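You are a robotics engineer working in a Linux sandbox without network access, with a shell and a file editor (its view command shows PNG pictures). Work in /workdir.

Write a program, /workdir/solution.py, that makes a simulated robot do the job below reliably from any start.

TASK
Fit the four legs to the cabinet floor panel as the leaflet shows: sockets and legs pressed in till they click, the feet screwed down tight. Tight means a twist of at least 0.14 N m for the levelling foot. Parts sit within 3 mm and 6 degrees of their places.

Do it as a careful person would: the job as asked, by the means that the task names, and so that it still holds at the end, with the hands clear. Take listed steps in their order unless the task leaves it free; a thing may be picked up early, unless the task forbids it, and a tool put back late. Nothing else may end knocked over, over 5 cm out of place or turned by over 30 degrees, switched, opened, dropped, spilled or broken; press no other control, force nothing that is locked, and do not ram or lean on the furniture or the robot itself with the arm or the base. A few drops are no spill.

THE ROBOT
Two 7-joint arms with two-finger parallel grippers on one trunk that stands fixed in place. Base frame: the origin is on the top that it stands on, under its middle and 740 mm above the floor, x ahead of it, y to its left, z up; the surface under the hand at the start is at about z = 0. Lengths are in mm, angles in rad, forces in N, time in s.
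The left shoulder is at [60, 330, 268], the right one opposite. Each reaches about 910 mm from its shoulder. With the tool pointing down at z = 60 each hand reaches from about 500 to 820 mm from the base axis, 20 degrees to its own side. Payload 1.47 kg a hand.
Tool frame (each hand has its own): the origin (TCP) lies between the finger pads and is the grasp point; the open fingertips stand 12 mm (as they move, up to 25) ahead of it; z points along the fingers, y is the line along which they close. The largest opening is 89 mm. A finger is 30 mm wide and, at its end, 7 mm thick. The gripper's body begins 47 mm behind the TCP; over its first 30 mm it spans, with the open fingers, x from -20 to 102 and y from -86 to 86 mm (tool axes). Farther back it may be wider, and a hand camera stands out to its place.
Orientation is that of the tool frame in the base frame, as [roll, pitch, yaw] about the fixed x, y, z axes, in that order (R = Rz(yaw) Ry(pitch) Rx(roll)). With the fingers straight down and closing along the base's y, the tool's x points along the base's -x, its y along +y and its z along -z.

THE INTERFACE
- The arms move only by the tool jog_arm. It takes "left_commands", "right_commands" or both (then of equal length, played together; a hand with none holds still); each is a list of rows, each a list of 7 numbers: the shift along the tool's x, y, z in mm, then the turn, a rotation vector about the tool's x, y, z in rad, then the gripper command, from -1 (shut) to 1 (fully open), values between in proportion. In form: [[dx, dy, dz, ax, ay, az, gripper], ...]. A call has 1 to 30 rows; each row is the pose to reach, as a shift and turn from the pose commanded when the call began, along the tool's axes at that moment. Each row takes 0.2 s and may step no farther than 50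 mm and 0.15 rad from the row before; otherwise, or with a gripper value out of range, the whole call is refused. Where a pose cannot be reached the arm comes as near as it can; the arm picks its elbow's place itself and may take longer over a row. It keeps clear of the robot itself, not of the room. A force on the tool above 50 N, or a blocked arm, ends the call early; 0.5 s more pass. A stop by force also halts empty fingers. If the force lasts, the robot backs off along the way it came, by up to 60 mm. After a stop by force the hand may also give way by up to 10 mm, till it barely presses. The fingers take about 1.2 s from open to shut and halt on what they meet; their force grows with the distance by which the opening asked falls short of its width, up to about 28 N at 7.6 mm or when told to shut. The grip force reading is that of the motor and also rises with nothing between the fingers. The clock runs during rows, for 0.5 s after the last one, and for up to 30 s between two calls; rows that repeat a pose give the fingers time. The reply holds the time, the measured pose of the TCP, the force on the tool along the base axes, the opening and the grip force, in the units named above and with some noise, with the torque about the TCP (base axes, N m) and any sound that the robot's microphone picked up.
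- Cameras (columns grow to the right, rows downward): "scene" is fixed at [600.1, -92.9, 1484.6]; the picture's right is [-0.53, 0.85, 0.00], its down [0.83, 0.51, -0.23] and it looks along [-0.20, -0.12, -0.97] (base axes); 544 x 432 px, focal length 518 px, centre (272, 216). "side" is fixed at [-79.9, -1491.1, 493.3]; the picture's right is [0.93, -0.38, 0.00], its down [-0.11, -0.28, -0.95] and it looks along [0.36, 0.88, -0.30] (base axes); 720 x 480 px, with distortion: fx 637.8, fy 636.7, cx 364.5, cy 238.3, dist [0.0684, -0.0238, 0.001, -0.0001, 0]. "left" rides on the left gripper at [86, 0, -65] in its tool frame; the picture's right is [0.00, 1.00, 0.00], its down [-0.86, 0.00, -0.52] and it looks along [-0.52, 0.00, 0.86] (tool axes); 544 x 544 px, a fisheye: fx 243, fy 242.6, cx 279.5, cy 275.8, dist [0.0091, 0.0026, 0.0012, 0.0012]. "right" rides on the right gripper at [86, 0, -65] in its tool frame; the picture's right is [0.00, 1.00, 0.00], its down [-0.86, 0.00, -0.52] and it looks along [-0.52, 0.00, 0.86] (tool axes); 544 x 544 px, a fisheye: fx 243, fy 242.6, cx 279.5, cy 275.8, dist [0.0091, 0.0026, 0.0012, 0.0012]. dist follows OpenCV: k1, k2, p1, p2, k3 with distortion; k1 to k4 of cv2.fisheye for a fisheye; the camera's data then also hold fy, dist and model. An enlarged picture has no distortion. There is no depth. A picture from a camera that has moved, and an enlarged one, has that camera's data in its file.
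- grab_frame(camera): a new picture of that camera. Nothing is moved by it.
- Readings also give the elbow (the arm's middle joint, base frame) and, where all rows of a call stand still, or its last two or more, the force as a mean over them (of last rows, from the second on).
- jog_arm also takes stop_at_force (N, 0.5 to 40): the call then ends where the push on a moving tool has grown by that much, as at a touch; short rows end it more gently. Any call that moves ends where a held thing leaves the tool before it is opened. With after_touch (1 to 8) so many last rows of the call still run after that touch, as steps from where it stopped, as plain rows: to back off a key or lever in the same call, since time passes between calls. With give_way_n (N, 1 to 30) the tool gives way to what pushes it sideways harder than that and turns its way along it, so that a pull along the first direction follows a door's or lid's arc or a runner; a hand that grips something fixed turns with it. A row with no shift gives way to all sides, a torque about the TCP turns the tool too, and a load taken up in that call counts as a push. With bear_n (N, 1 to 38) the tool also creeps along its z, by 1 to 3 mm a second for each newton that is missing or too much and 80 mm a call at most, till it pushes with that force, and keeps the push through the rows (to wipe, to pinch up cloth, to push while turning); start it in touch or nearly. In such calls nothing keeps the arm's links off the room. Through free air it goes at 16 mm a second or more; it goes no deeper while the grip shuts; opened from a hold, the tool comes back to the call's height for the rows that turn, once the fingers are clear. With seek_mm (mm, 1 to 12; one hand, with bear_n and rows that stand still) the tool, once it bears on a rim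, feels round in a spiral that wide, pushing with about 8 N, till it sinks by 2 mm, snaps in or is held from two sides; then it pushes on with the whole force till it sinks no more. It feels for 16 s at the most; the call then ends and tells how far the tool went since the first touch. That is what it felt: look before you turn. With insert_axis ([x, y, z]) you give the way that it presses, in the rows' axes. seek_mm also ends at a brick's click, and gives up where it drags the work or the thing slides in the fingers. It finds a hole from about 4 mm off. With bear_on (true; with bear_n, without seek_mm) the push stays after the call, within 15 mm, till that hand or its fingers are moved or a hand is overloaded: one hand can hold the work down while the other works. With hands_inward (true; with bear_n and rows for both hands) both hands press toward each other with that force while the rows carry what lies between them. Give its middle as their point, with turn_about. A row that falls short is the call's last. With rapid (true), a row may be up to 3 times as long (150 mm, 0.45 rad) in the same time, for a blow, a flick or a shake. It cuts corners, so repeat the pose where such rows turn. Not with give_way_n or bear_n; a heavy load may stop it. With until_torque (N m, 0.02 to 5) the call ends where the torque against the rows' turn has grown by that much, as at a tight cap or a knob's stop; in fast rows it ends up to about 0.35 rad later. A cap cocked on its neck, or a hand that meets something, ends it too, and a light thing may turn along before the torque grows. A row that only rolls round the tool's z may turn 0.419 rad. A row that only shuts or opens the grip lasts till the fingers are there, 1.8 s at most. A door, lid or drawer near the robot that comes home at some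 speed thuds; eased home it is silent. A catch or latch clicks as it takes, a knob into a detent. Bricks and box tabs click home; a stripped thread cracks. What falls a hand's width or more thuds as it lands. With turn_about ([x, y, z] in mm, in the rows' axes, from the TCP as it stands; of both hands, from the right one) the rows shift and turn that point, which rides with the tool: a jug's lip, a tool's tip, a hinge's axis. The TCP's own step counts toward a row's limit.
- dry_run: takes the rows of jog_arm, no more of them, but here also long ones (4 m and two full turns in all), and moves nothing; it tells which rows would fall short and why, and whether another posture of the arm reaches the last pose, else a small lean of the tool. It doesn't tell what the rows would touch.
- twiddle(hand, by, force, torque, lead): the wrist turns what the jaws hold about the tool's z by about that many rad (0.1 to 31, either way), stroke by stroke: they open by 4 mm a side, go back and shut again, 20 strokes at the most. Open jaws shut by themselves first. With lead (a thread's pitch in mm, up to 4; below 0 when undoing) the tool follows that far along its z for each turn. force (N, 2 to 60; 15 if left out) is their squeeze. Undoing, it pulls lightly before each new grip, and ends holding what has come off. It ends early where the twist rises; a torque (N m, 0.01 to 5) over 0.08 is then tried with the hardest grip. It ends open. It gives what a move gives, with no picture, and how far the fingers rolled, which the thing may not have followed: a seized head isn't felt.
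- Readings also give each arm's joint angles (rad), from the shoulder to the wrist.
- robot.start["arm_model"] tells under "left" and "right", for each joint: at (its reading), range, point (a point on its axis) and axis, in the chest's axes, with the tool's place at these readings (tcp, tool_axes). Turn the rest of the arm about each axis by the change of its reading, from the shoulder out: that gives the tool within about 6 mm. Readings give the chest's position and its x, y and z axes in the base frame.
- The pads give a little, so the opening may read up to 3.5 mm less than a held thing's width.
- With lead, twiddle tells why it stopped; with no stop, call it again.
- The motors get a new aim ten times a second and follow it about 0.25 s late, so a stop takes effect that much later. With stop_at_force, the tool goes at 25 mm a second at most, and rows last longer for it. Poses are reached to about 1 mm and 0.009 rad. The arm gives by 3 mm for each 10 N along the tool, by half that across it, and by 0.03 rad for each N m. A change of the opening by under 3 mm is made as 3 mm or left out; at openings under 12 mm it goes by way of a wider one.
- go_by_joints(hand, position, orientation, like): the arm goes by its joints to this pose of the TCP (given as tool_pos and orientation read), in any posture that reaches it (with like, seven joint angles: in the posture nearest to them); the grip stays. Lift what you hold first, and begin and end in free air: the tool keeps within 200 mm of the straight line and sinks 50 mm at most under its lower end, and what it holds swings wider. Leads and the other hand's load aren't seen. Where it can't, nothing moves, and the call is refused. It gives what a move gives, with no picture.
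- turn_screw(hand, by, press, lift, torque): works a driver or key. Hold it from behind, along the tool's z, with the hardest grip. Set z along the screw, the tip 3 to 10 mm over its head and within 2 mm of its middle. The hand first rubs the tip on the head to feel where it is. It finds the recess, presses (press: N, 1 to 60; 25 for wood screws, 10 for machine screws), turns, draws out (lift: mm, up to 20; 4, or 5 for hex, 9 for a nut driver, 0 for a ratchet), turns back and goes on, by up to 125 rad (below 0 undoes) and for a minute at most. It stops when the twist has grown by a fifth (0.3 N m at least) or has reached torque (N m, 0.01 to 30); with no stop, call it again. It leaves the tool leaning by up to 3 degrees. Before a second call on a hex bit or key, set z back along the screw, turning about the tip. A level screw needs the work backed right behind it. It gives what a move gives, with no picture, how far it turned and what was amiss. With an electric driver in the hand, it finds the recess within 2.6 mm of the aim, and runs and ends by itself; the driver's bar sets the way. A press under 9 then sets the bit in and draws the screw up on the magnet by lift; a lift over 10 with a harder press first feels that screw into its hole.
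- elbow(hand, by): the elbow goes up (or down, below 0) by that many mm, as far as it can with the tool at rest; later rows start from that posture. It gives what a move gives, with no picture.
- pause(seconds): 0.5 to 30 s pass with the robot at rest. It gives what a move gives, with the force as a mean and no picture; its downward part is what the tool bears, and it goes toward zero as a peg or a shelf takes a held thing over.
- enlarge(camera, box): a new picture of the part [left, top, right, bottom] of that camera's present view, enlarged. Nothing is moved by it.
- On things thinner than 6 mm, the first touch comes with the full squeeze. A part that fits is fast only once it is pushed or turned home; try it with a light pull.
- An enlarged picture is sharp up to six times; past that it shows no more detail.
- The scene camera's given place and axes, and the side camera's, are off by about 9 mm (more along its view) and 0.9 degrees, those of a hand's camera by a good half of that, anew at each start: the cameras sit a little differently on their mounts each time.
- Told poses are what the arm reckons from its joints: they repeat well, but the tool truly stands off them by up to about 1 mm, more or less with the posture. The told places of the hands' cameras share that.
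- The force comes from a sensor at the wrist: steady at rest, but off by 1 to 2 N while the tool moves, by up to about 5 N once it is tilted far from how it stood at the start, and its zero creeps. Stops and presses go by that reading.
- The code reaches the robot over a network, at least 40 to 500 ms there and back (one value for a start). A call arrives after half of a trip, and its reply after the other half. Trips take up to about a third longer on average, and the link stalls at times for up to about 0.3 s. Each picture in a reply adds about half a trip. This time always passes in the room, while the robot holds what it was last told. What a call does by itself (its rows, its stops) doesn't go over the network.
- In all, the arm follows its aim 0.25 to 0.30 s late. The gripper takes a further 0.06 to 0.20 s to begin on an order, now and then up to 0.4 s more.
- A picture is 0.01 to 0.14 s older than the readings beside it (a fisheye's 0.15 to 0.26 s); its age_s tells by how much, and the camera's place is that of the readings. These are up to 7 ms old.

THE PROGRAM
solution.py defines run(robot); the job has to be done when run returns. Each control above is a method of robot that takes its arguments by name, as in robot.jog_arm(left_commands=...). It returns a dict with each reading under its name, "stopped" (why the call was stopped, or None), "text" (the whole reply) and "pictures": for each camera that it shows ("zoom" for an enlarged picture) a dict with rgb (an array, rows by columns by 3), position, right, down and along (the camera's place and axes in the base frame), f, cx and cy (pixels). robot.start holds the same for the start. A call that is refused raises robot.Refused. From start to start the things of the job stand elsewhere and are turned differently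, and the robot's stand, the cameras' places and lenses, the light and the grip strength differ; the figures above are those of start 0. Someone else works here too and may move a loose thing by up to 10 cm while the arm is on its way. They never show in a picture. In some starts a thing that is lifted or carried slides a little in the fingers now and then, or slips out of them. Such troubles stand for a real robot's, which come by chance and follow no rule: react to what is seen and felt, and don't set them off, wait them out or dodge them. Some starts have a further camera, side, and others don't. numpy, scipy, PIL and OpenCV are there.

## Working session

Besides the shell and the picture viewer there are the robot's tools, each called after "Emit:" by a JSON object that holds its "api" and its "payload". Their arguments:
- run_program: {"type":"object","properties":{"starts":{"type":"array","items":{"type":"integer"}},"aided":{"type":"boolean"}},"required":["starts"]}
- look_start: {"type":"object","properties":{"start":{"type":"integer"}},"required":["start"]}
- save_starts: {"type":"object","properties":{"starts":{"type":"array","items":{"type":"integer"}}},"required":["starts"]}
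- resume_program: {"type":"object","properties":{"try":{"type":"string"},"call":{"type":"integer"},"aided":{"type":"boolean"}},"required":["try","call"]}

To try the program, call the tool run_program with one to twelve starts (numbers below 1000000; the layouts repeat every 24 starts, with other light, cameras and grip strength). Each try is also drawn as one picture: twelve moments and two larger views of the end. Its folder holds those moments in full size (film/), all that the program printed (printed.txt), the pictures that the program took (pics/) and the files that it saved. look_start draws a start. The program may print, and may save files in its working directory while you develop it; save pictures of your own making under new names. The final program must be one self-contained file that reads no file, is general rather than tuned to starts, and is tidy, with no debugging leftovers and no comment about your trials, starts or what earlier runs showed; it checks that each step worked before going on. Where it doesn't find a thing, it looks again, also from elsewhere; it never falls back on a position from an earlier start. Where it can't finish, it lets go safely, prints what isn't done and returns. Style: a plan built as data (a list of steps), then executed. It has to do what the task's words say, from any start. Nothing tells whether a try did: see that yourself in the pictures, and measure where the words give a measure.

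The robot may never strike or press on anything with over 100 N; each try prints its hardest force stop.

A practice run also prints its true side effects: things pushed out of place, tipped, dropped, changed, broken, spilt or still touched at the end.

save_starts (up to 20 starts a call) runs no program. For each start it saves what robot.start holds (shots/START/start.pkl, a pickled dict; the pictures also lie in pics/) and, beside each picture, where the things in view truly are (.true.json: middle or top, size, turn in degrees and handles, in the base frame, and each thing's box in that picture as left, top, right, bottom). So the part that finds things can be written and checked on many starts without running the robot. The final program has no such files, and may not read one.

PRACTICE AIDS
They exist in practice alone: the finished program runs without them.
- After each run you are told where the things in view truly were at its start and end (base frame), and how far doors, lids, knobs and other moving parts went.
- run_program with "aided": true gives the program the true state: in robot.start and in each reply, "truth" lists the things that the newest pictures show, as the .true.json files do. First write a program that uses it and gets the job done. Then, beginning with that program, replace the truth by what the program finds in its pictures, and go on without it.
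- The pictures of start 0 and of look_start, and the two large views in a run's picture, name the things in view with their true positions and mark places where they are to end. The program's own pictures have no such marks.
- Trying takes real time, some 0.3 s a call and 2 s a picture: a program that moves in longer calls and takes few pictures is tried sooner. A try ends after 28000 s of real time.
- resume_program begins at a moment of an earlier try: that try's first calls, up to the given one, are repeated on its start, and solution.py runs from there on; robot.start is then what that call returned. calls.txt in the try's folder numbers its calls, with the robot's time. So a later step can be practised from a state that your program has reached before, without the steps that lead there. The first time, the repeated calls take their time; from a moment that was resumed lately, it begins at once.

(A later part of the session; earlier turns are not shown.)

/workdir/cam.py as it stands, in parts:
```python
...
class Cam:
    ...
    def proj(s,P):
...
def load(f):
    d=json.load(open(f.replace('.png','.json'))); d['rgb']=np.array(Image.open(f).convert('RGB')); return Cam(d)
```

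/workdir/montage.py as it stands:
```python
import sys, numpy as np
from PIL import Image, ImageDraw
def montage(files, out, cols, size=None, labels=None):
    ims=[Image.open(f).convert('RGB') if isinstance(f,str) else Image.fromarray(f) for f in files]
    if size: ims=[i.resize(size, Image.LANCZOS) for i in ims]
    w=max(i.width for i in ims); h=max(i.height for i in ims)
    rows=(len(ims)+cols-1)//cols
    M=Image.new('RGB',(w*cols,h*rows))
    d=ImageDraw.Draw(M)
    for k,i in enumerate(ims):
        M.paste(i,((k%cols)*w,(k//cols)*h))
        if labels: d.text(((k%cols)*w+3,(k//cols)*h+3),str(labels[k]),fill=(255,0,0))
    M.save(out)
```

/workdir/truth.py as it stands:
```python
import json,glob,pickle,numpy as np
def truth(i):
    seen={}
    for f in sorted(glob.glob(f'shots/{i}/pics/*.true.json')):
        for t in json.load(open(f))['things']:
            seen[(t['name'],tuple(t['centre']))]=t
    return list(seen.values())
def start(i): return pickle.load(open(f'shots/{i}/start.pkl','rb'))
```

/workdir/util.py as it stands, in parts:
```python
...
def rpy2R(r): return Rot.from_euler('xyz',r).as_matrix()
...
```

```bash
cd /workdir; cat solution.py; ls runs; ls runs/012_start18 runs/012_start18/pics | head -80; python3 -c "
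from truth import *
for t in truth(0): print(t)
s=start(0); print(s.keys()); print(s['text'][:3000])
"
```

```text
import numpy as np, time
from scipy.spatial.transform import Rotation as Rot
def rpy2R(r): return Rot.from_euler('xyz',r).as_matrix()
def R2rpy(R): return Rot.from_matrix(R).as_euler('xyz')
def down(yaw=0,tilt=0,head=0):
    R=Rot.from_euler('z',yaw).as_matrix()@np.diag([-1.,1,-1])
    ax=np.array([np.sin(head),-np.cos(head),0])
    return Rot.from_rotvec(ax*tilt).as_matrix()@R
class B:
    def __init__(s,robot):
        s.r=robot; s.last=robot.start; s.g={'left':1,'right':1}
    def pose(s,h): return np.array(s.last[h+'_tool_pos']),rpy2R(s.last[h+'_orientation'])
    def call(s,name,show=True,**k):
        t=time.time()
        try: r=getattr(s.r,name)(**k)
        except s.r.Refused as e:
            print(name,'REFUSED',e); return None
        if 'left_tool_pos' in r: s.last=r
        if show:
            h='left' if ('left_commands' in k or k.get('hand')=='left') else 'right'
            other='right' if h=='left' else 'left'
            print('>>',name,{a:b for a,b in k.items() if 'commands' not in a},'real %.1f'%(time.time()-t),list(r.get('pictures',{})))
            print('  ',' | '.join(l for l in r['text'].split('\n') if not l.startswith((other+'_','chest')) and 'joint' not in l[:14] and 'elbow' not in l[:12]).replace(h+'_',''))
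        return r
    def rows(s,h,p,R=None,g=None,n=None,step=40,hold=0):
        p0,R0=s.pose(h)
        if R is None: R=R0
        if g is not None: s.g[h]=g
        d=R0.T@(np.array(p,float)-p0); w=Rot.from_matrix(R0.T@R).as_rotvec()
        n=n or int(max(1,np.ceil(np.linalg.norm(d)/step),np.ceil(np.linalg.norm(w)/0.13)))
        rows=[[*(d*k/n),*(w*k/n),s.g[h]] for k in range(1,n+1)]
        rows+=[rows[-1]]*hold
        return [[float(x) for x in r] for r in rows]
    def jog(s,h,p,R=None,g=None,n=None,step=40,hold=0,show=True,**k):
        return s.call('jog_arm',show=show,**{h+'_commands':s.rows(h,p,R,g,n,step,hold)},**k)
    def goj(s,h,p,R,like=None,show=True):
        k={} if like is None else {'like':[float(x) for x in like]}
        return s.call('go_by_joints',show=show,hand=h,position=[float(x) for x in p],orientation=[float(x) for x in R2rpy(R)],**k)
import numpy as np, cv2, json
from PIL import Image
class Cam:
    def __init__(s,d):
        s.p=np.array(d['position'],float); s.R=np.array([d['right'],d['down'],d['along']],float)
        u,_,v=np.linalg.svd(s.R); s.R=u@v
        s.f=np.array([d['f'],d.get('fy',d['f'])]); s.c=np.array([d['cx'],d['cy']]); s.model=d.get('model'); s.k=np.array(d.get('dist',[0]*5),float)
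        s.rgb=d.get('rgb')
    def proj(s,P):
        c=(np.asarray(P,float)-s.p)@s.R.T
        if s.model=='fisheye':
            r=np.hypot(c[...,0],c[...,1])+1e-9; th=np.arctan2(r,c[...,2]); t2=th*th
            td=th*(1+t2*(s.k[0]+t2*(s.k[1]+t2*(s.k[2]+t2*s.k[3]))))
            xy=c[...,:2]*(td/r)[...,None]
        else:
            xy=c[...,:2]/c[...,2:]
            if s.model=='radial':
                x,y=xy[...,0],xy[...,1];r2=x*x+y*y;k=s.k;g=1+r2*(k[0]+r2*(k[1]+r2*k[4]))
                xy=np.stack([x*g+2*k[2]*x*y+k[3]*(r2+2*x*x),y*g+k[2]*(r2+2*y*y)+2*k[3]*x*y],-1)
        return xy*s.f+s.c
    def ray(s,uv):
        xy=(np.asarray(uv,float)-s.c)/s.f
        if s.model=='fisheye':
            td=np.hypot(xy[...,0],xy[...,1])+1e-9; th=td.copy()
            for _ in range(6):
                t2=th*th; th=td/(1+t2*(s.k[0]+t2*(s.k[1]+t2*(s.k[2]+t2*s.k[3]))))
            c=np.concatenate([xy*(np.sin(th)/td)[...,None],np.cos(th)[...,None]],-1)
        else:
            c=np.concatenate([xy,np.ones(xy.shape[:-1]+(1,))],-1); c/=np.linalg.norm(c,axis=-1,keepdims=True)
        return c@s.R
    def plane(s,uv,z):
        d=s.ray(uv); return s.p+d*((z-s.p[2])/d[...,2])[...,None]
def load(f):
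    d=json.load(open(f.replace('.png','.json'))); d['rgb']=np.array(Image.open(f).convert('RGB')); return Cam(d)
import json
def run(robot):
    b=B(robot);L=[]
    def shot(tag,dz,w):
        c=C.proj(b.pose('left')[0]+[0,0,dz])
        r=b.call('enlarge',camera='right',box=[int(c[0]-w),int(c[1]-w),int(c[0]+w),int(c[1]+w)],show=False)
        L.append(dict(tag=tag,**{k:v for k,v in b.last.items() if 'tool_pos' in k or 'orient' in k or 'width' in k or 'angles' in k}))
    J=lambda *a,**k:b.jog(*a,show=False,hold=1,**k)
    J('right',[380,-250,300],down(0))
    J('right',[380,-180,300],down(-np.pi/2,1.0,np.pi/2))
    J('right',[380,-150,270],down(-np.pi/2,1.9,np.pi/2))
    C=Cam(b.call('grab_frame',camera='right',show=False)['pictures']['right']);print(C.p);L.append({})
    z0=C.p[2]
    J('left',[380,250,z0-60],down(0))
    shot('side',70,70)
    J('left',[380,250,z0-60],down(-np.pi/2))
    for g in(1,0.3,-0.25,-1):
        J('left',[380,250,z0-60],g=g,n=8); shot('front',70,70)
    for P,z,R in(([302,351],44,down(0)),([401,411],38,down(0)),([516,453],25,down(np.radians(-27)))):
        J('left',[*P,150],R,g=0.9);J('left',[*P,z],R);J('left',[*P,z],g=-1);J('left',[*P,200])
        J('left',[380,100,z0+22],down(0 if z==25 else -np.pi/2));shot('part',-15,48)
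        J('left',[*P,200],R);J('left',[*P,z],R);J('left',[*P,z],g=0.9);J('left',[*P,150])
    json.dump(L,open('L.json','w'))
003_start0
004_start0
005_start0
006_start0
007_start0
008_start0
009_start0
010_start18
011_start11
012_start18
013_start18
runs/012_start18:
L.json
calls.txt
film
film.png
pics
printed.txt
solution.py

runs/012_start18/pics:
000_left.json
000_left.png
000_right.json
000_right.png
000_scene.json
000_scene.png
000_side.json
000_side.png
003_left.json
003_left.png
006_left.json
006_left.png
009_left.json
009_left.png
011_left.json
011_left.png
014_left.json
014_left.png
016_left.json
016_left.png
020_right.json
020_right.png
023_right.json
023_right.png
025_right.json
025_right.png
028_right.json
028_right.png
030_right.json
030_right.png
033_right.json
033_right.png
038_right.json
038_right.png
039_zoom.json
039_zoom.png
043_zoom.json
043_zoom.png
046_zoom.json
046_zoom.png
048_zoom.json
048_zoom.png
051_zoom.json
051_zoom.png
059_zoom.json
059_zoom.png
061_zoom.json
061_zoom.png
074_zoom.json
074_zoom.png
077_zoom.json
077_zoom.png
090_zoom.json
090_zoom.png
092_zoom.json
092_zoom.png
{'name': 'cabinet floor panel', 'centre': [300.0, -231.0, 9.0], 'size': [450.0, 264.0, 18.0], 'yaw': -88.0, 'tilt': 0, 'foot_top_z': [0.0, 18.0], 'box': [224, 235, 412, 330]}
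{'name': 'corner socket', 'centre': [192.0, 101.0, 22.0], 'size': [58.0, 58.0, 44.0], 'yaw': -10.0, 'tilt': 0, 'foot_top_z': [0.0, 44.0], 'box': [222, 223, 240, 243]}
{'name': 'threaded leg', 'centre': [531.0, -22.0, 16.0], 'size': [33.0, 33.0, 105.0], 'yaw': 112.0, 'tilt': 90, 'foot_top_z': [0.0, 33.0], 'box': [352, 224, 388, 243]}
{'name': 'levelling foot', 'centre': [598.0, 118.0, 20.0], 'size': [57.0, 57.0, 40.0], 'yaw': -113.0, 'tilt': 0, 'foot_top_z': [0.0, 40.0], 'box': [361, 206, 382, 225]}
{'name': 'corner socket', 'centre': [357.0, -729.0, 22.0], 'size': [58.0, 58.0, 44.0], 'yaw': -16.0, 'tilt': 0, 'foot_top_z': [0.0, 44.0], 'box': [425, 346, 464, 383]}
{'name': 'threaded leg', 'centre': [63.0, -476.0, 16.0], 'size': [33.0, 33.0, 105.0], 'yaw': -128.0, 'tilt': 90, 'foot_top_z': [0.0, 33.0], 'box': [193, 315, 239, 357]}
{'name': 'levelling foot', 'centre': [246.0, -553.0, 20.0], 'size': [57.0, 57.0, 40.0], 'yaw': 96.0, 'tilt': 0, 'foot_top_z': [0.0, 40.0], 'box': [318, 316, 352, 350]}
{'name': 'corner socket', 'centre': [429.0, 80.0, 22.0], 'size': [58.0, 58.0, 44.0], 'yaw': -22.0, 'tilt': 0, 'foot_top_z': [0.0, 44.0], 'box': [308, 215, 330, 233]}
{'name': 'threaded leg', 'centre': [286.0, 223.0, 16.0], 'size': [33.0, 33.0, 105.0], 'yaw': -102.0, 'tilt': 90, 'foot_top_z': [0.0, 33.0], 'box': [248, 209, 260, 229]}
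{'name': 'levelling foot', 'centre': [470.0, 164.0, 20.0], 'size': [57.0, 57.0, 40.0], 'yaw': -5.0, 'tilt': 0, 'foot_top_z': [0.0, 40.0], 'box': [313, 207, 334, 225]}
{'name': 'corner socket', 'centre': [568.0, -645.0, 22.0], 'size': [58.0, 58.0, 44.0], 'yaw': 138.0, 'tilt': 0, 'foot_top_z': [0.0, 44.0], 'box': [510, 305, 545, 335]}
{'name': 'threaded leg', 'centre': [36.0, -587.0, 16.0], 'size': [33.0, 33.0, 105.0], 'yaw': 146.0, 'tilt': 90, 'foot_top_z': [0.0, 33.0], 'box': [175, 356, 249, 384]}
{'name': 'levelling foot', 'centre': [516.0, -521.0, 20.0], 'size': [57.0, 57.0, 40.0], 'yaw': -93.0, 'tilt': 0, 'foot_top_z': [0.0, 40.0], 'box': [449, 287, 481, 316]}
{'name': 'leaflet', 'centre': [692.0, -237.0, 133.0], 'size': [420.0, 193.0, 265.0], 'yaw': -86.0, 'tilt': 0, 'foot_top_z': [0.0, 265.0], 'box': [389, 131, 560, 291]}
dict_keys(['stopped', 'text', 't', 'left_tool_pos', 'left_orientation', 'left_force', 'left_moment', 'left_gripper_width', 'left_grasp_force', 'left_joint angles', 'left_elbow', 'right_tool_pos', 'right_orientation', 'right_force', 'right_moment', 'right_gripper_width', 'right_grasp_force', 'right_joint angles', 'right_elbow', 'chest position', 'chest axes', 'pictures', 'arm_model'])
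t: 0.0
left_tool_pos: [388.1, -51.3, 329.5]
left_orientation: [3.142, 0.0, -3.141]
left_force: [0.0, 0.0, 0.0]
left_moment: [0.0, 0.0, 0.0]
left_gripper_width: 89.0
left_grasp_force: 0.0
left_joint angles: [0.77, 0.084, 0.096, 1.651, -0.007, 1.407, -2.274]
left_elbow: [111.0, 273.1, 556.1]
right_tool_pos: [195.4, -707.1, 297.7]
right_orientation: [3.142, 0.0, 3.141]
right_force: [0.0, 0.0, 0.0]
right_moment: [0.0, 0.0, 0.0]
right_gripper_width: 89.0
right_grasp_force: 0.1
right_joint angles: [-1.159, -0.265, -0.059, 2.115, -0.016, 1.292, 1.93]
right_elbow: [46.9, -307.1, 565.0]
chest position: [-0.0, -0.3, 268.0]
chest axes: [[1.0, 0.0004, 0.0], [-0.0004, 1.0, 0.0], [0.0, 0.0, 1.0]]
```

View /workdir/maps.png

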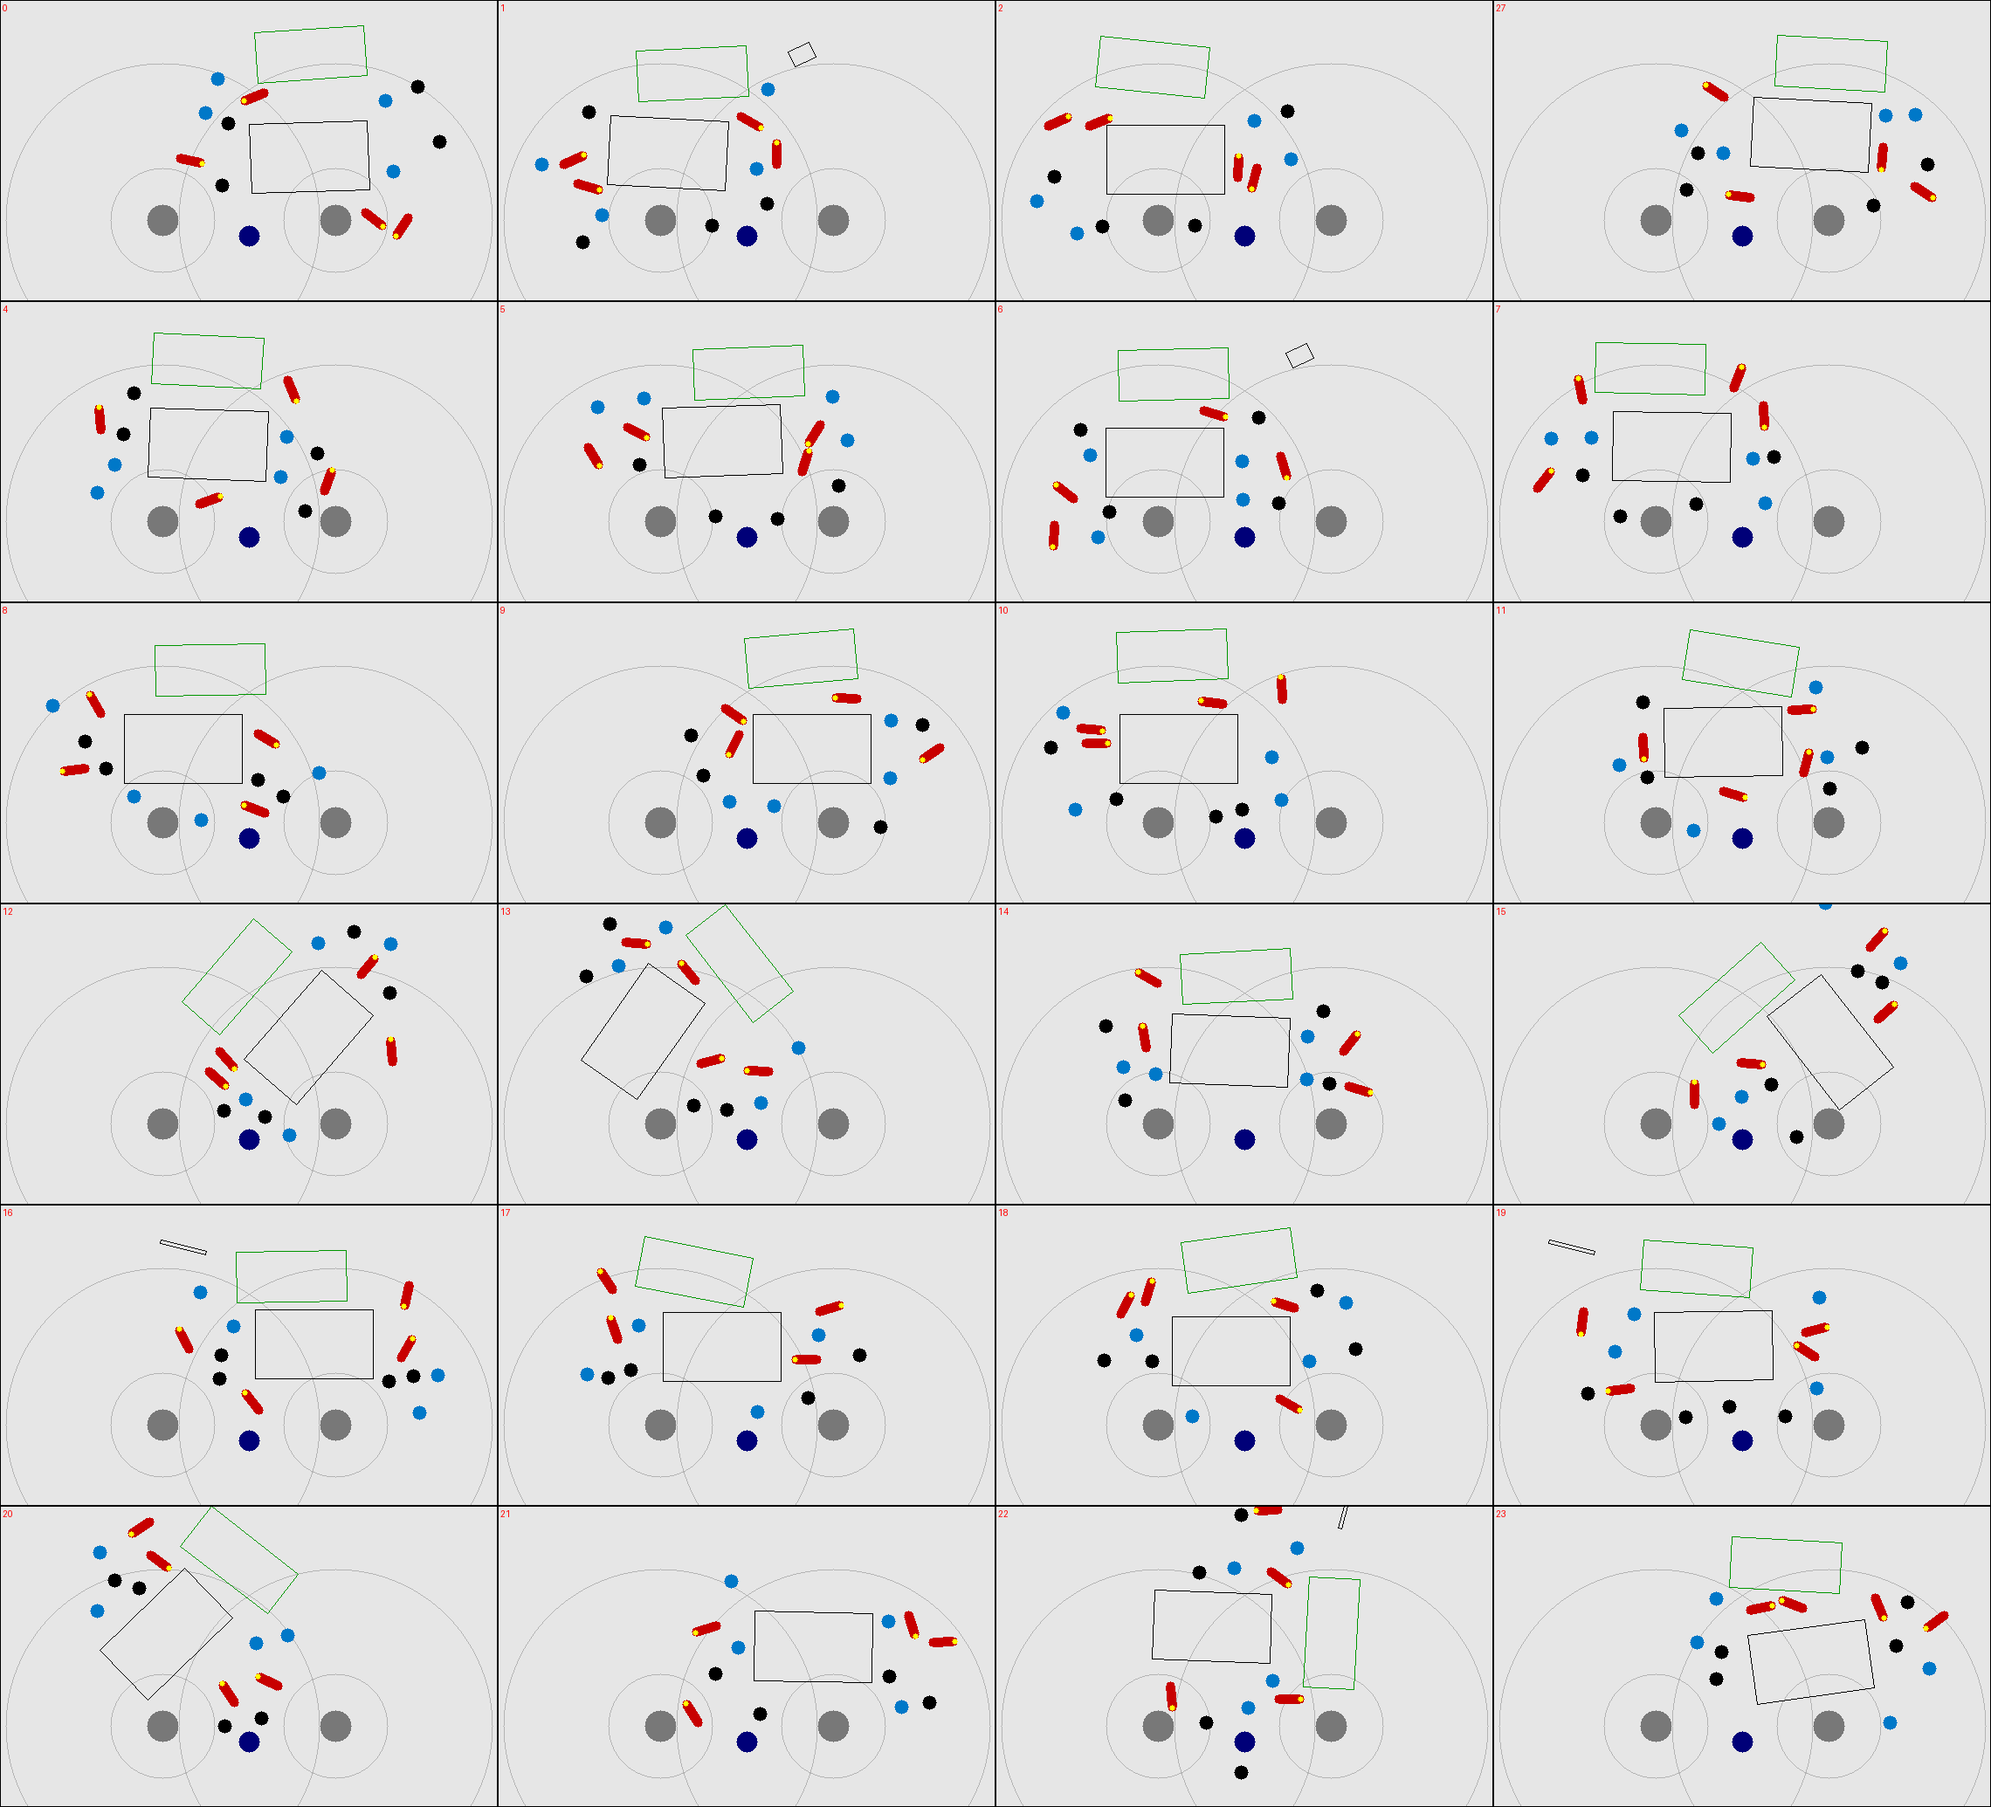

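```bash
cd /workdir; python3 -c "
from montage import *
import glob
f=[x for x in sorted(glob.glob('runs/012_start18/pics/*.png')) if 'zoom' not in x][:16]
montage(f,'m1.png',4,(480,480),[x[-12:] for x in f])
"; cat maps.py
```

```text
from truth import *
import cv2
from montage import montage
def drawmap(i,S=0.3):
    W=int(1900*S);H=int(1150*S)
    im=np.full((H,W,3),230,np.uint8)
    P=lambda x,y:(int((950-y)*S),int((900-x)*S))
    for sy in(330,-330):
        cv2.circle(im,P(60,sy),int(63*S),(120,120,120),-1)
        cv2.circle(im,P(60,sy),int(200*S),(180,180,180),1)
        cv2.circle(im,P(60,sy),int(600*S),(180,180,180),1)
    cv2.circle(im,P(0,0),int(40*S),(0,0,120),-1)
    for t in truth(i):
        x,y,z=t['centre'];a=np.radians(t['yaw']);u=np.array([np.cos(a),np.sin(a)]);v=np.array([-u[1],u[0]])
        n=t['name']
        if n=='corner socket': cv2.circle(im,P(x,y),int(29*S),(0,0,0),-1)
        elif n=='levelling foot': cv2.circle(im,P(x,y),int(29*S),(0,120,200),-1)
        elif n=='threaded leg':
            cv2.line(im,P(*(np.array([x,y])-u*40)),P(*(np.array([x,y])+u*40)),(200,0,0),int(33*S))
            cv2.circle(im,P(*(np.array([x,y])+u*45)),3,(255,255,0),-1)
        else:
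            s=t['size'];c=np.array([x,y])
            pts=np.array([P(*(c+u*s[0]/2*a_+v*s[1]/2*b_)) for a_,b_ in((1,1),(1,-1),(-1,-1),(-1,1))])
            cv2.polylines(im,[pts],True,(0,150,0) if 'leaf' in n else (0,0,0),1)
    cv2.rectangle(im,(0,0),(W-1,H-1),(0,0,0))
    return im
if __name__=='__main__':
    idx=[24+i if i in(3,) else i for i in range(24)]
    montage([drawmap(i) for i in idx],'maps.png',4,labels=idx)
    for i in range(24):
        out=[]
        for t in truth(i):
            if t['name'] in('corner socket','levelling foot','threaded leg'):
                x,y,_=t['centre']
                out.append(f"{t['name'].split()[1][0]}{min(np.hypot(x-60,y-330),np.hypot(x-60,y+330)):.0f}")
        print(i,sorted(out))
```

View /workdir/m1.png

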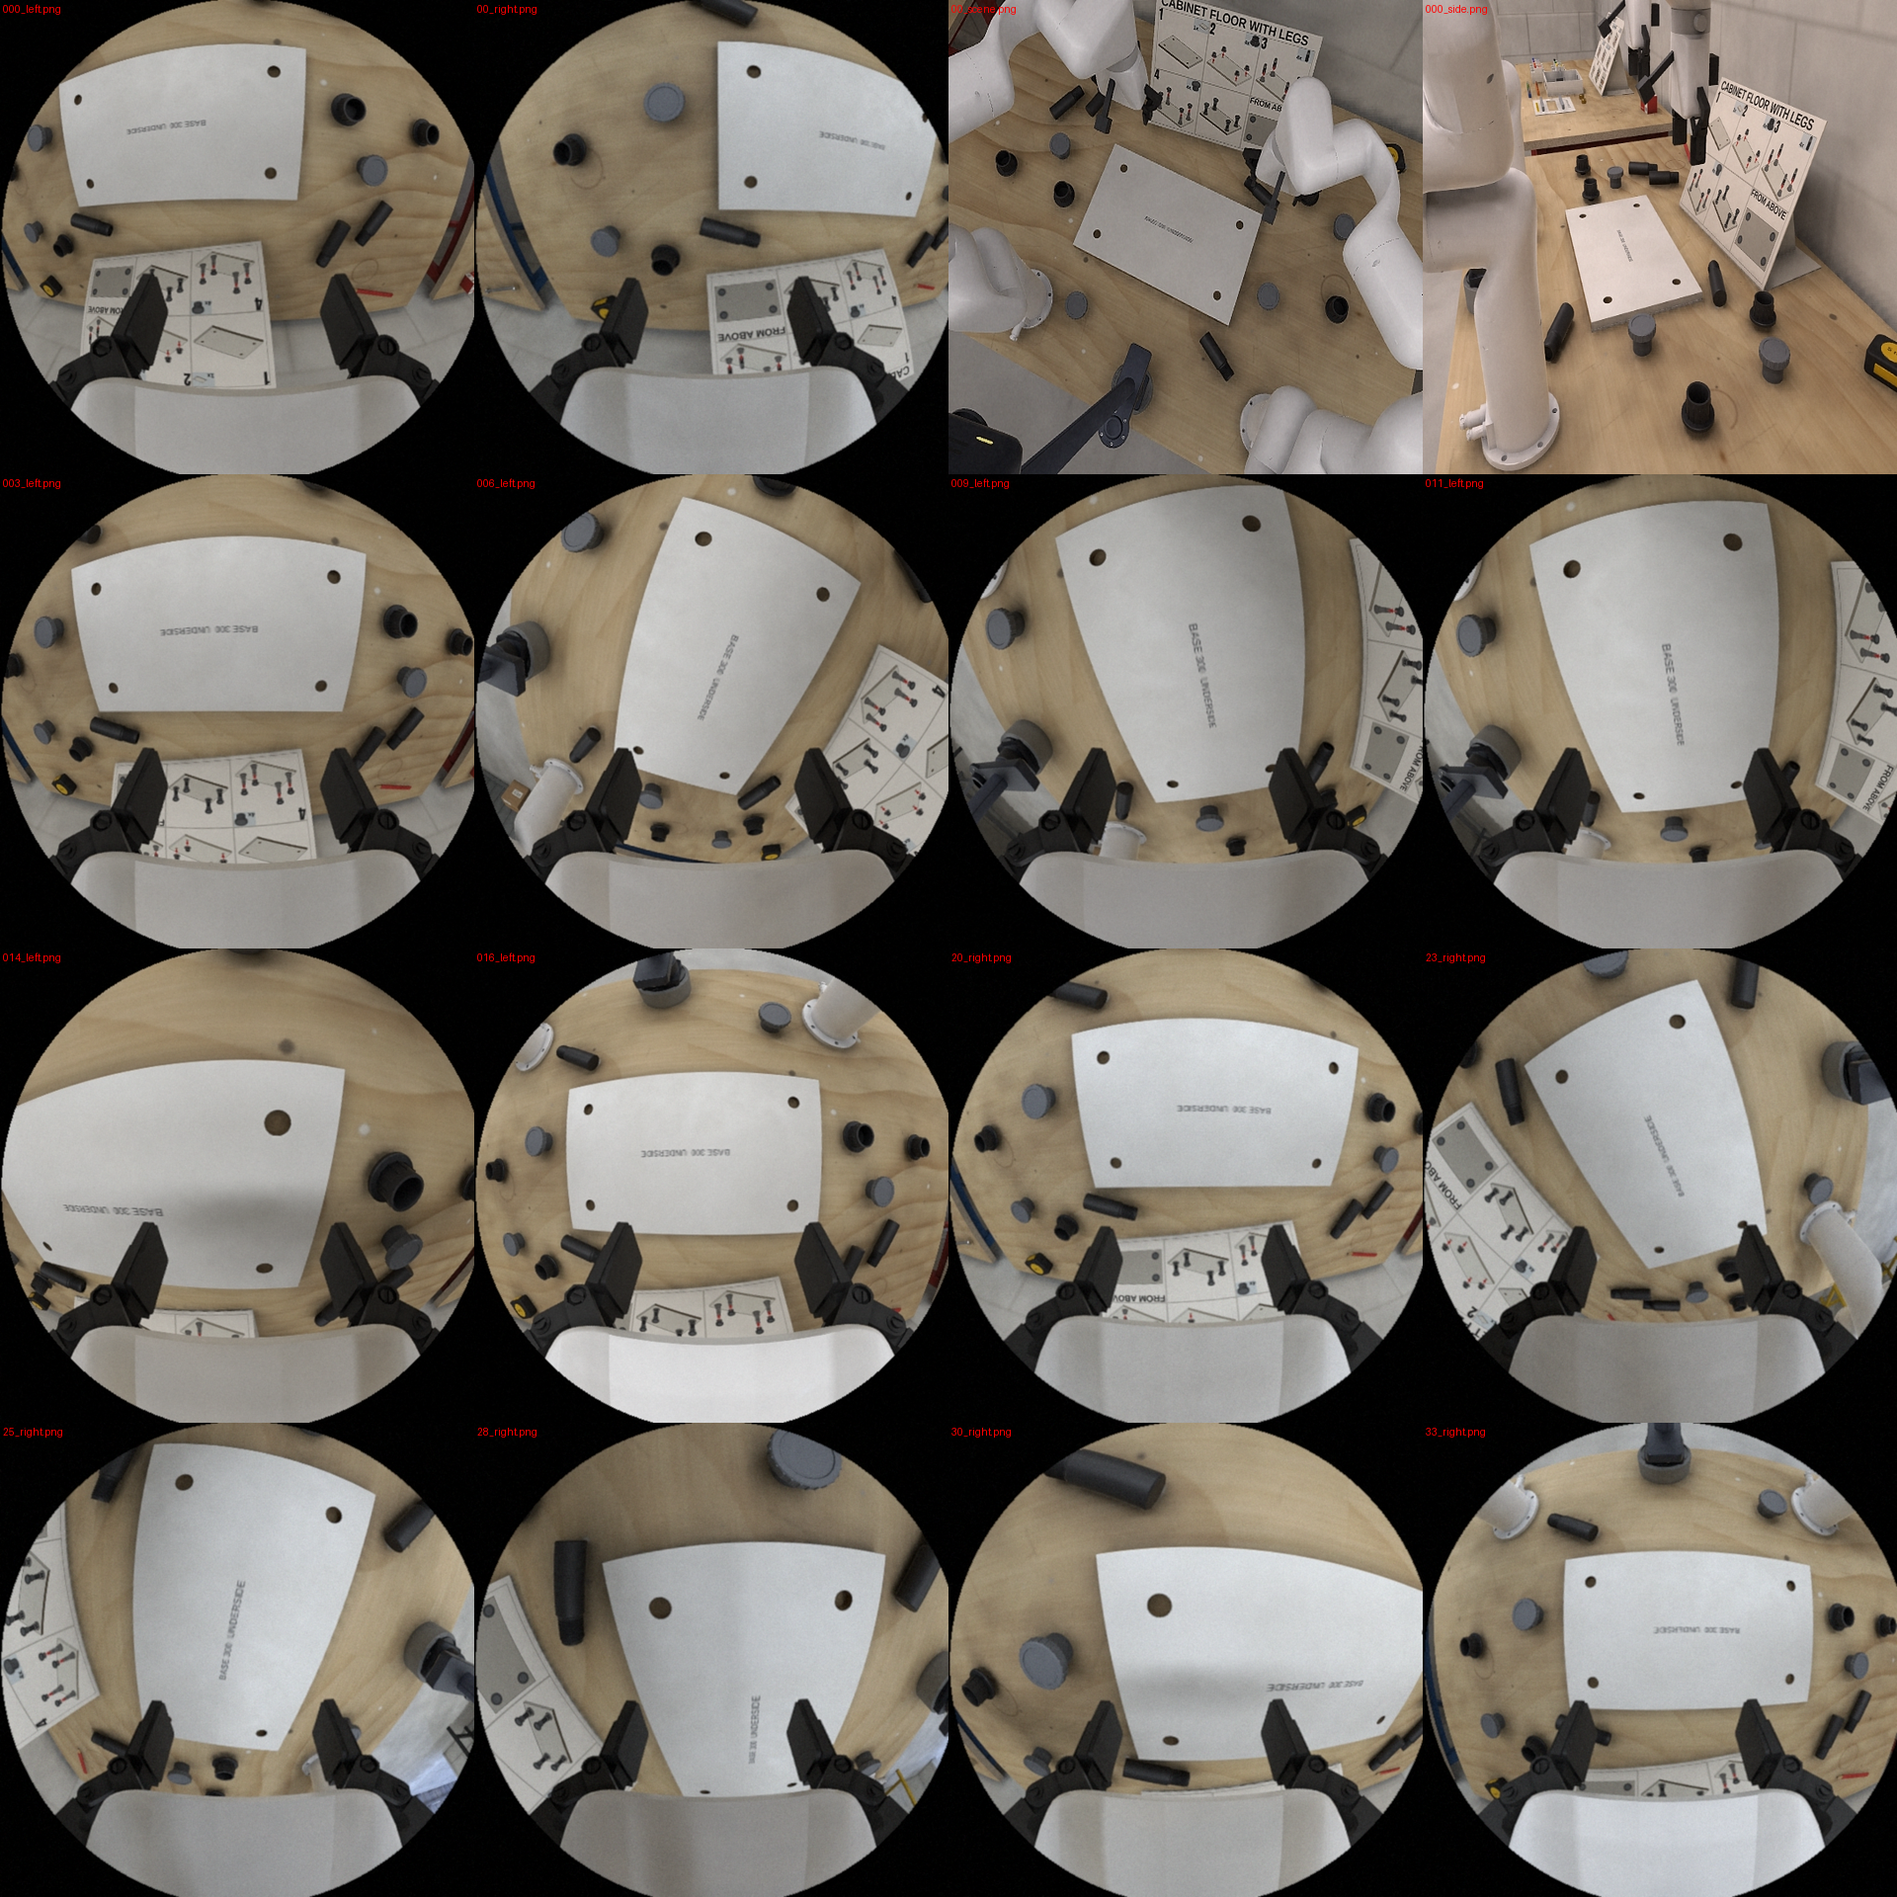

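```bash
cd /workdir; cut -c1-330 runs/011_start11/printed.txt | head -40; cut -c1-200 runs/011_start11/calls.txt | head -30; cut -c1-500 runs/013_start18/printed.txt | head -30; python3 -c "
from truth import *
for i in (0,24,15,39): print(i,[(t['name'][-5:],t['centre'][:2],t['yaw']) for t in truth(i)][:5])
"; cat runs/012_start18/pics/003_left.json; cat runs/012_start18/pics/039_zoom.json
```

```text
1 3.0 s go_by_joints
2 8.5 s go_by_joints
3 8.7 s grab_frame
4 8.9 s grab_frame
5 11.6 s go_by_joints
6 11.8 s grab_frame
7 12.1 s grab_frame
8 14.7 s go_by_joints
9 14.8 s grab_frame
10 15.1 s grab_frame
11 16.7 s go_by_joints
12 16.9 s grab_frame
13 17.1 s grab_frame
14 20.1 s go_by_joints
15 20.3 s grab_frame
16 20.6 s grab_frame
17 24.1 s go_by_joints
18 24.3 s grab_frame
19 24.6 s grab_frame
20 28.0 s go_by_joints
21 28.1 s grab_frame
22 28.4 s grab_frame
[ 380.2 -238.9  329.4]
0 [('panel', [300.0, -231.0], -88.0), ('ocket', [192.0, 101.0], -10.0), ('d leg', [531.0, -22.0], 112.0), (' foot', [598.0, 118.0], -113.0), ('ocket', [357.0, -729.0], -16.0)]
24 [('panel', [300.0, -231.0], -88.0), ('ocket', [192.0, 101.0], -10.0), ('d leg', [531.0, -22.0], 112.0), (' foot', [598.0, 118.0], -114.0), ('ocket', [357.0, -729.0], -16.0)]
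15 [('panel', [371.0, -337.0], 38.0), ('ocket', [209.0, -113.0], -137.0), ('d leg', [289.0, -34.0], -95.0), (' foot', [60.0, 87.0], 140.0), ('ocket', [599.0, -535.0], -9.0)]
39 [('panel', [371.0, -337.0], 38.0), ('ocket', [209.0, -113.0], -137.0), ('d leg', [289.0, -34.0], -95.0), (' foot', [60.0, 87.0], 140.0), ('ocket', [599.0, -535.0], -9.0)]
{"position": [293.3, 101.2, 313.7], "right": [-0.0021, 1.0, 0.0003], "down": [0.8557, 0.0016, 0.5174], "along": [0.5174, 0.0013, -0.8557], "f": 243.0, "cx": 279.5, "cy": 275.8, "fy": 242.6, "dist": [0.0091, 0.0026, 0.0012, 0.0012], "model": "fisheye", "age_s": 0.233}{"position": [381.1, -198.4, 424.9], "right": [1.0, 0.0071, -0.0015], "down": [0.0036, -0.6568, -0.7541], "along": [-0.0063, 0.7541, -0.6568], "f": 498.8, "cx": 270.4, "cy": 204.6, "age_s": 0.225}
```

```bash
cd /workdir; cat > ba_test.py <<'E'
import json,glob,numpy as np,cv2
from cam import *
from util import rpy2R
from scipy.optimize import least_squares
from scipy.spatial.transform import Rotation as Rot
from scipy import ndimage as ndi
L=json.load(open('runs/012_start18/L.json'))
F=[x for x in sorted(glob.glob('runs/012_start18/pics/*.png')) if 'zoom' not in x and '/000' not in x][:12]
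def panel_pts(x,local):
    c,s=np.cos(x[2]),np.sin(x[2]); return np.c_[local@np.array([[c,s],[-s,c]])+x[:2],np.full(len(local),18.)]
H=np.array([[1,1],[1,-1],[-1,-1],[-1,1.]])
obs={'left':[],'right':[]}
for f,l in zip(F,L):
    h='left' if 'left' in f else 'right'; C=load(f)
    p=np.array(l[h+'_tool_pos']);R=rpy2R(l[h+'_orientation'])
    if f in F[:2]: print(R.T@(C.p-p),C.R@R)
    g=C.rgb.astype(float)[...,2]
    uv=C.proj(panel_pts([340,50,-np.pi/2],H*[176,85.5]))
    for k,u in enumerate(uv):
        if u[1]>330 and (abs(u[0]-279)>60 or u[1]>420) or np.hypot(*(u-272))>262: continue
        r=22;x0,y0=int(u[0]-r),int(u[1]-r)
        if min(x0,y0)<0: continue
        w=g[y0:y0+2*r,x0:x0+2*r]; white=np.percentile(w,60)
        lab,n=ndi.label(w<white*0.62)
        best=None
        for j in range(1,n+1):
            m=lab==j
            if m[0].any() or m[-1].any() or m[:,0].any() or m[:,-1].any(): continue
            if best is None or m.sum()>best.sum(): best=m
        if best is None: continue
        m=ndi.binary_dilation(best,iterations=2); ring=ndi.binary_dilation(m,iterations=2)&~m
        wh=np.median(w[ring]); a=np.clip((wh*0.9-w)/(wh*0.55),0,1)*m
        cy,cx=ndi.center_of_mass(a); obs[h].append((f,C,k,np.array([cx+x0,cy+y0])))
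import copy
def run(hands,free_f,free_sp,half=0.0):
    def res(x):
        out=[]
        for i,h in enumerate(hands):
            e=x[5+9*i:14+9*i]
            for f,C,k,uv in obs[h]:
                D=copy.copy(C); D.p=C.p+e[:3]@C.R; D.R=Rot.from_rotvec(e[3:6]).as_matrix()@C.R; D.f=C.f*(1+e[6]); D.c=C.c+e[7:9]
                out+=list((D.proj(panel_pts(x,H*x[3:5]))[k]-uv-half)/0.3)
            out+=list(e[:3]/8)+list(e[3:6]/0.01)+[e[6]/(0.01 if free_f else 1e-5)]+list(e[7:9]/(2 if free_f else 1e-3))
        out+=list((x[3:5]-[176,85.5])/(3 if free_sp else .01))
        return np.array(out)
    r=least_squares(res,[340,50,-np.pi/2,176,85.5]+[0]*9*len(hands),x_scale='jac',loss='soft_l1')
    sd=np.sqrt(np.diag(np.linalg.inv(r.jac.T@r.jac)))
    np.set_printoptions(precision=3,suppress=True,linewidth=200)
    print(hands,free_f,free_sp,'rms px',0.3*np.sqrt(np.mean(r.fun**2)),len(r.fun));print(r.x);print(sd)
for hs in(['left'],['right'],['left','right']):
    for ff,fs in((0,1),(1,1)): run(hs,ff,fs)
E
python3 ba_test.py
```

```text
[ 86.59829751   1.24032861 -64.29810613] [[ 4.78290269e-04  9.99999040e-01  1.30035789e-03]
 [-8.55731803e-01  1.08211847e-03 -5.17418505e-01]
 [-5.17419416e-01 -8.65281368e-04  8.55731500e-01]]
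[ 8.74618151e+01  3.93304752e-02 -6.44875132e+01] [[ 2.81259207e-03  9.99996028e-01  1.83242076e-04]
 [-8.55181936e-01  2.50026625e-03 -5.18321913e-01]
 [-5.18320312e-01  1.30112279e-03  8.55185571e-01]]
['left'] 0 1 rms px 0.16902349992631507 49
[340.495  51.418  -1.562 174.249  84.688  -2.03    5.706   1.435  -0.     -0.013   0.007   0.     -0.     -0.   ]
[0.224 0.287 0.003 0.489 0.278 0.669 0.608 0.678 0.002 0.002 0.003 0.    0.001 0.001]
['left'] 1 1 rms px 0.15753557030680546 49
[340.53   51.495  -1.56  174.137  84.64   -2.857   5.495   1.594  -0.001  -0.007   0.009  -0.     -2.052  -0.347]
[0.249 0.345 0.003 0.582 0.299 1.022 0.847 1.542 0.005 0.006 0.003 0.005 1.943 1.444]
['right'] 0 1 rms px 0.32113075275625647 47
[342.02   50.562  -1.574 174.653  84.938   1.789   1.852 -11.417   0.004   0.001  -0.008   0.      0.     -0.   ]
[0.22  0.328 0.002 0.516 0.249 0.599 0.501 0.713 0.002 0.002 0.002 0.    0.001 0.001]
['right'] 1 1 rms px 0.3060543295347143 47
[342.223  50.437  -1.576 174.667  85.019   2.126   1.526 -12.363  -0.002   0.001  -0.01    0.003   0.402  -1.611]
[0.273 0.401 0.003 0.603 0.29  0.783 0.654 1.312 0.006 0.005 0.003 0.004 1.392 1.58 ]
['left', 'right'] 0 1 rms px 0.35231478811595623 94
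[340.906  50.948  -1.564 174.862  84.965  -0.673   6.092   0.757   0.     -0.009   0.006   0.     -0.     -0.      0.428   2.515 -11.432   0.002  -0.006  -0.003  -0.     -0.      0.   ]
[0.148 0.169 0.002 0.266 0.177 0.592 0.609 0.482 0.002 0.002 0.002 0.    0.001 0.001 0.66  0.523 0.532 0.002 0.002 0.001 0.    0.001 0.001]
['left', 'right'] 1 1 rms px 0.34163080378719884 94
[340.906  51.068  -1.563 175.019  85.042  -1.377   5.373   0.135  -0.004  -0.007   0.007   0.001  -1.051  -1.472  -0.437   2.501  -9.75    0.004   0.005  -0.     -0.006  -3.36    0.377]
[0.166 0.158 0.002 0.289 0.19  0.899 0.897 1.48  0.005 0.006 0.002 0.004 1.692 1.585 0.629 0.589 1.258 0.005 0.006 0.002 0.004 1.519 1.32 ]
```

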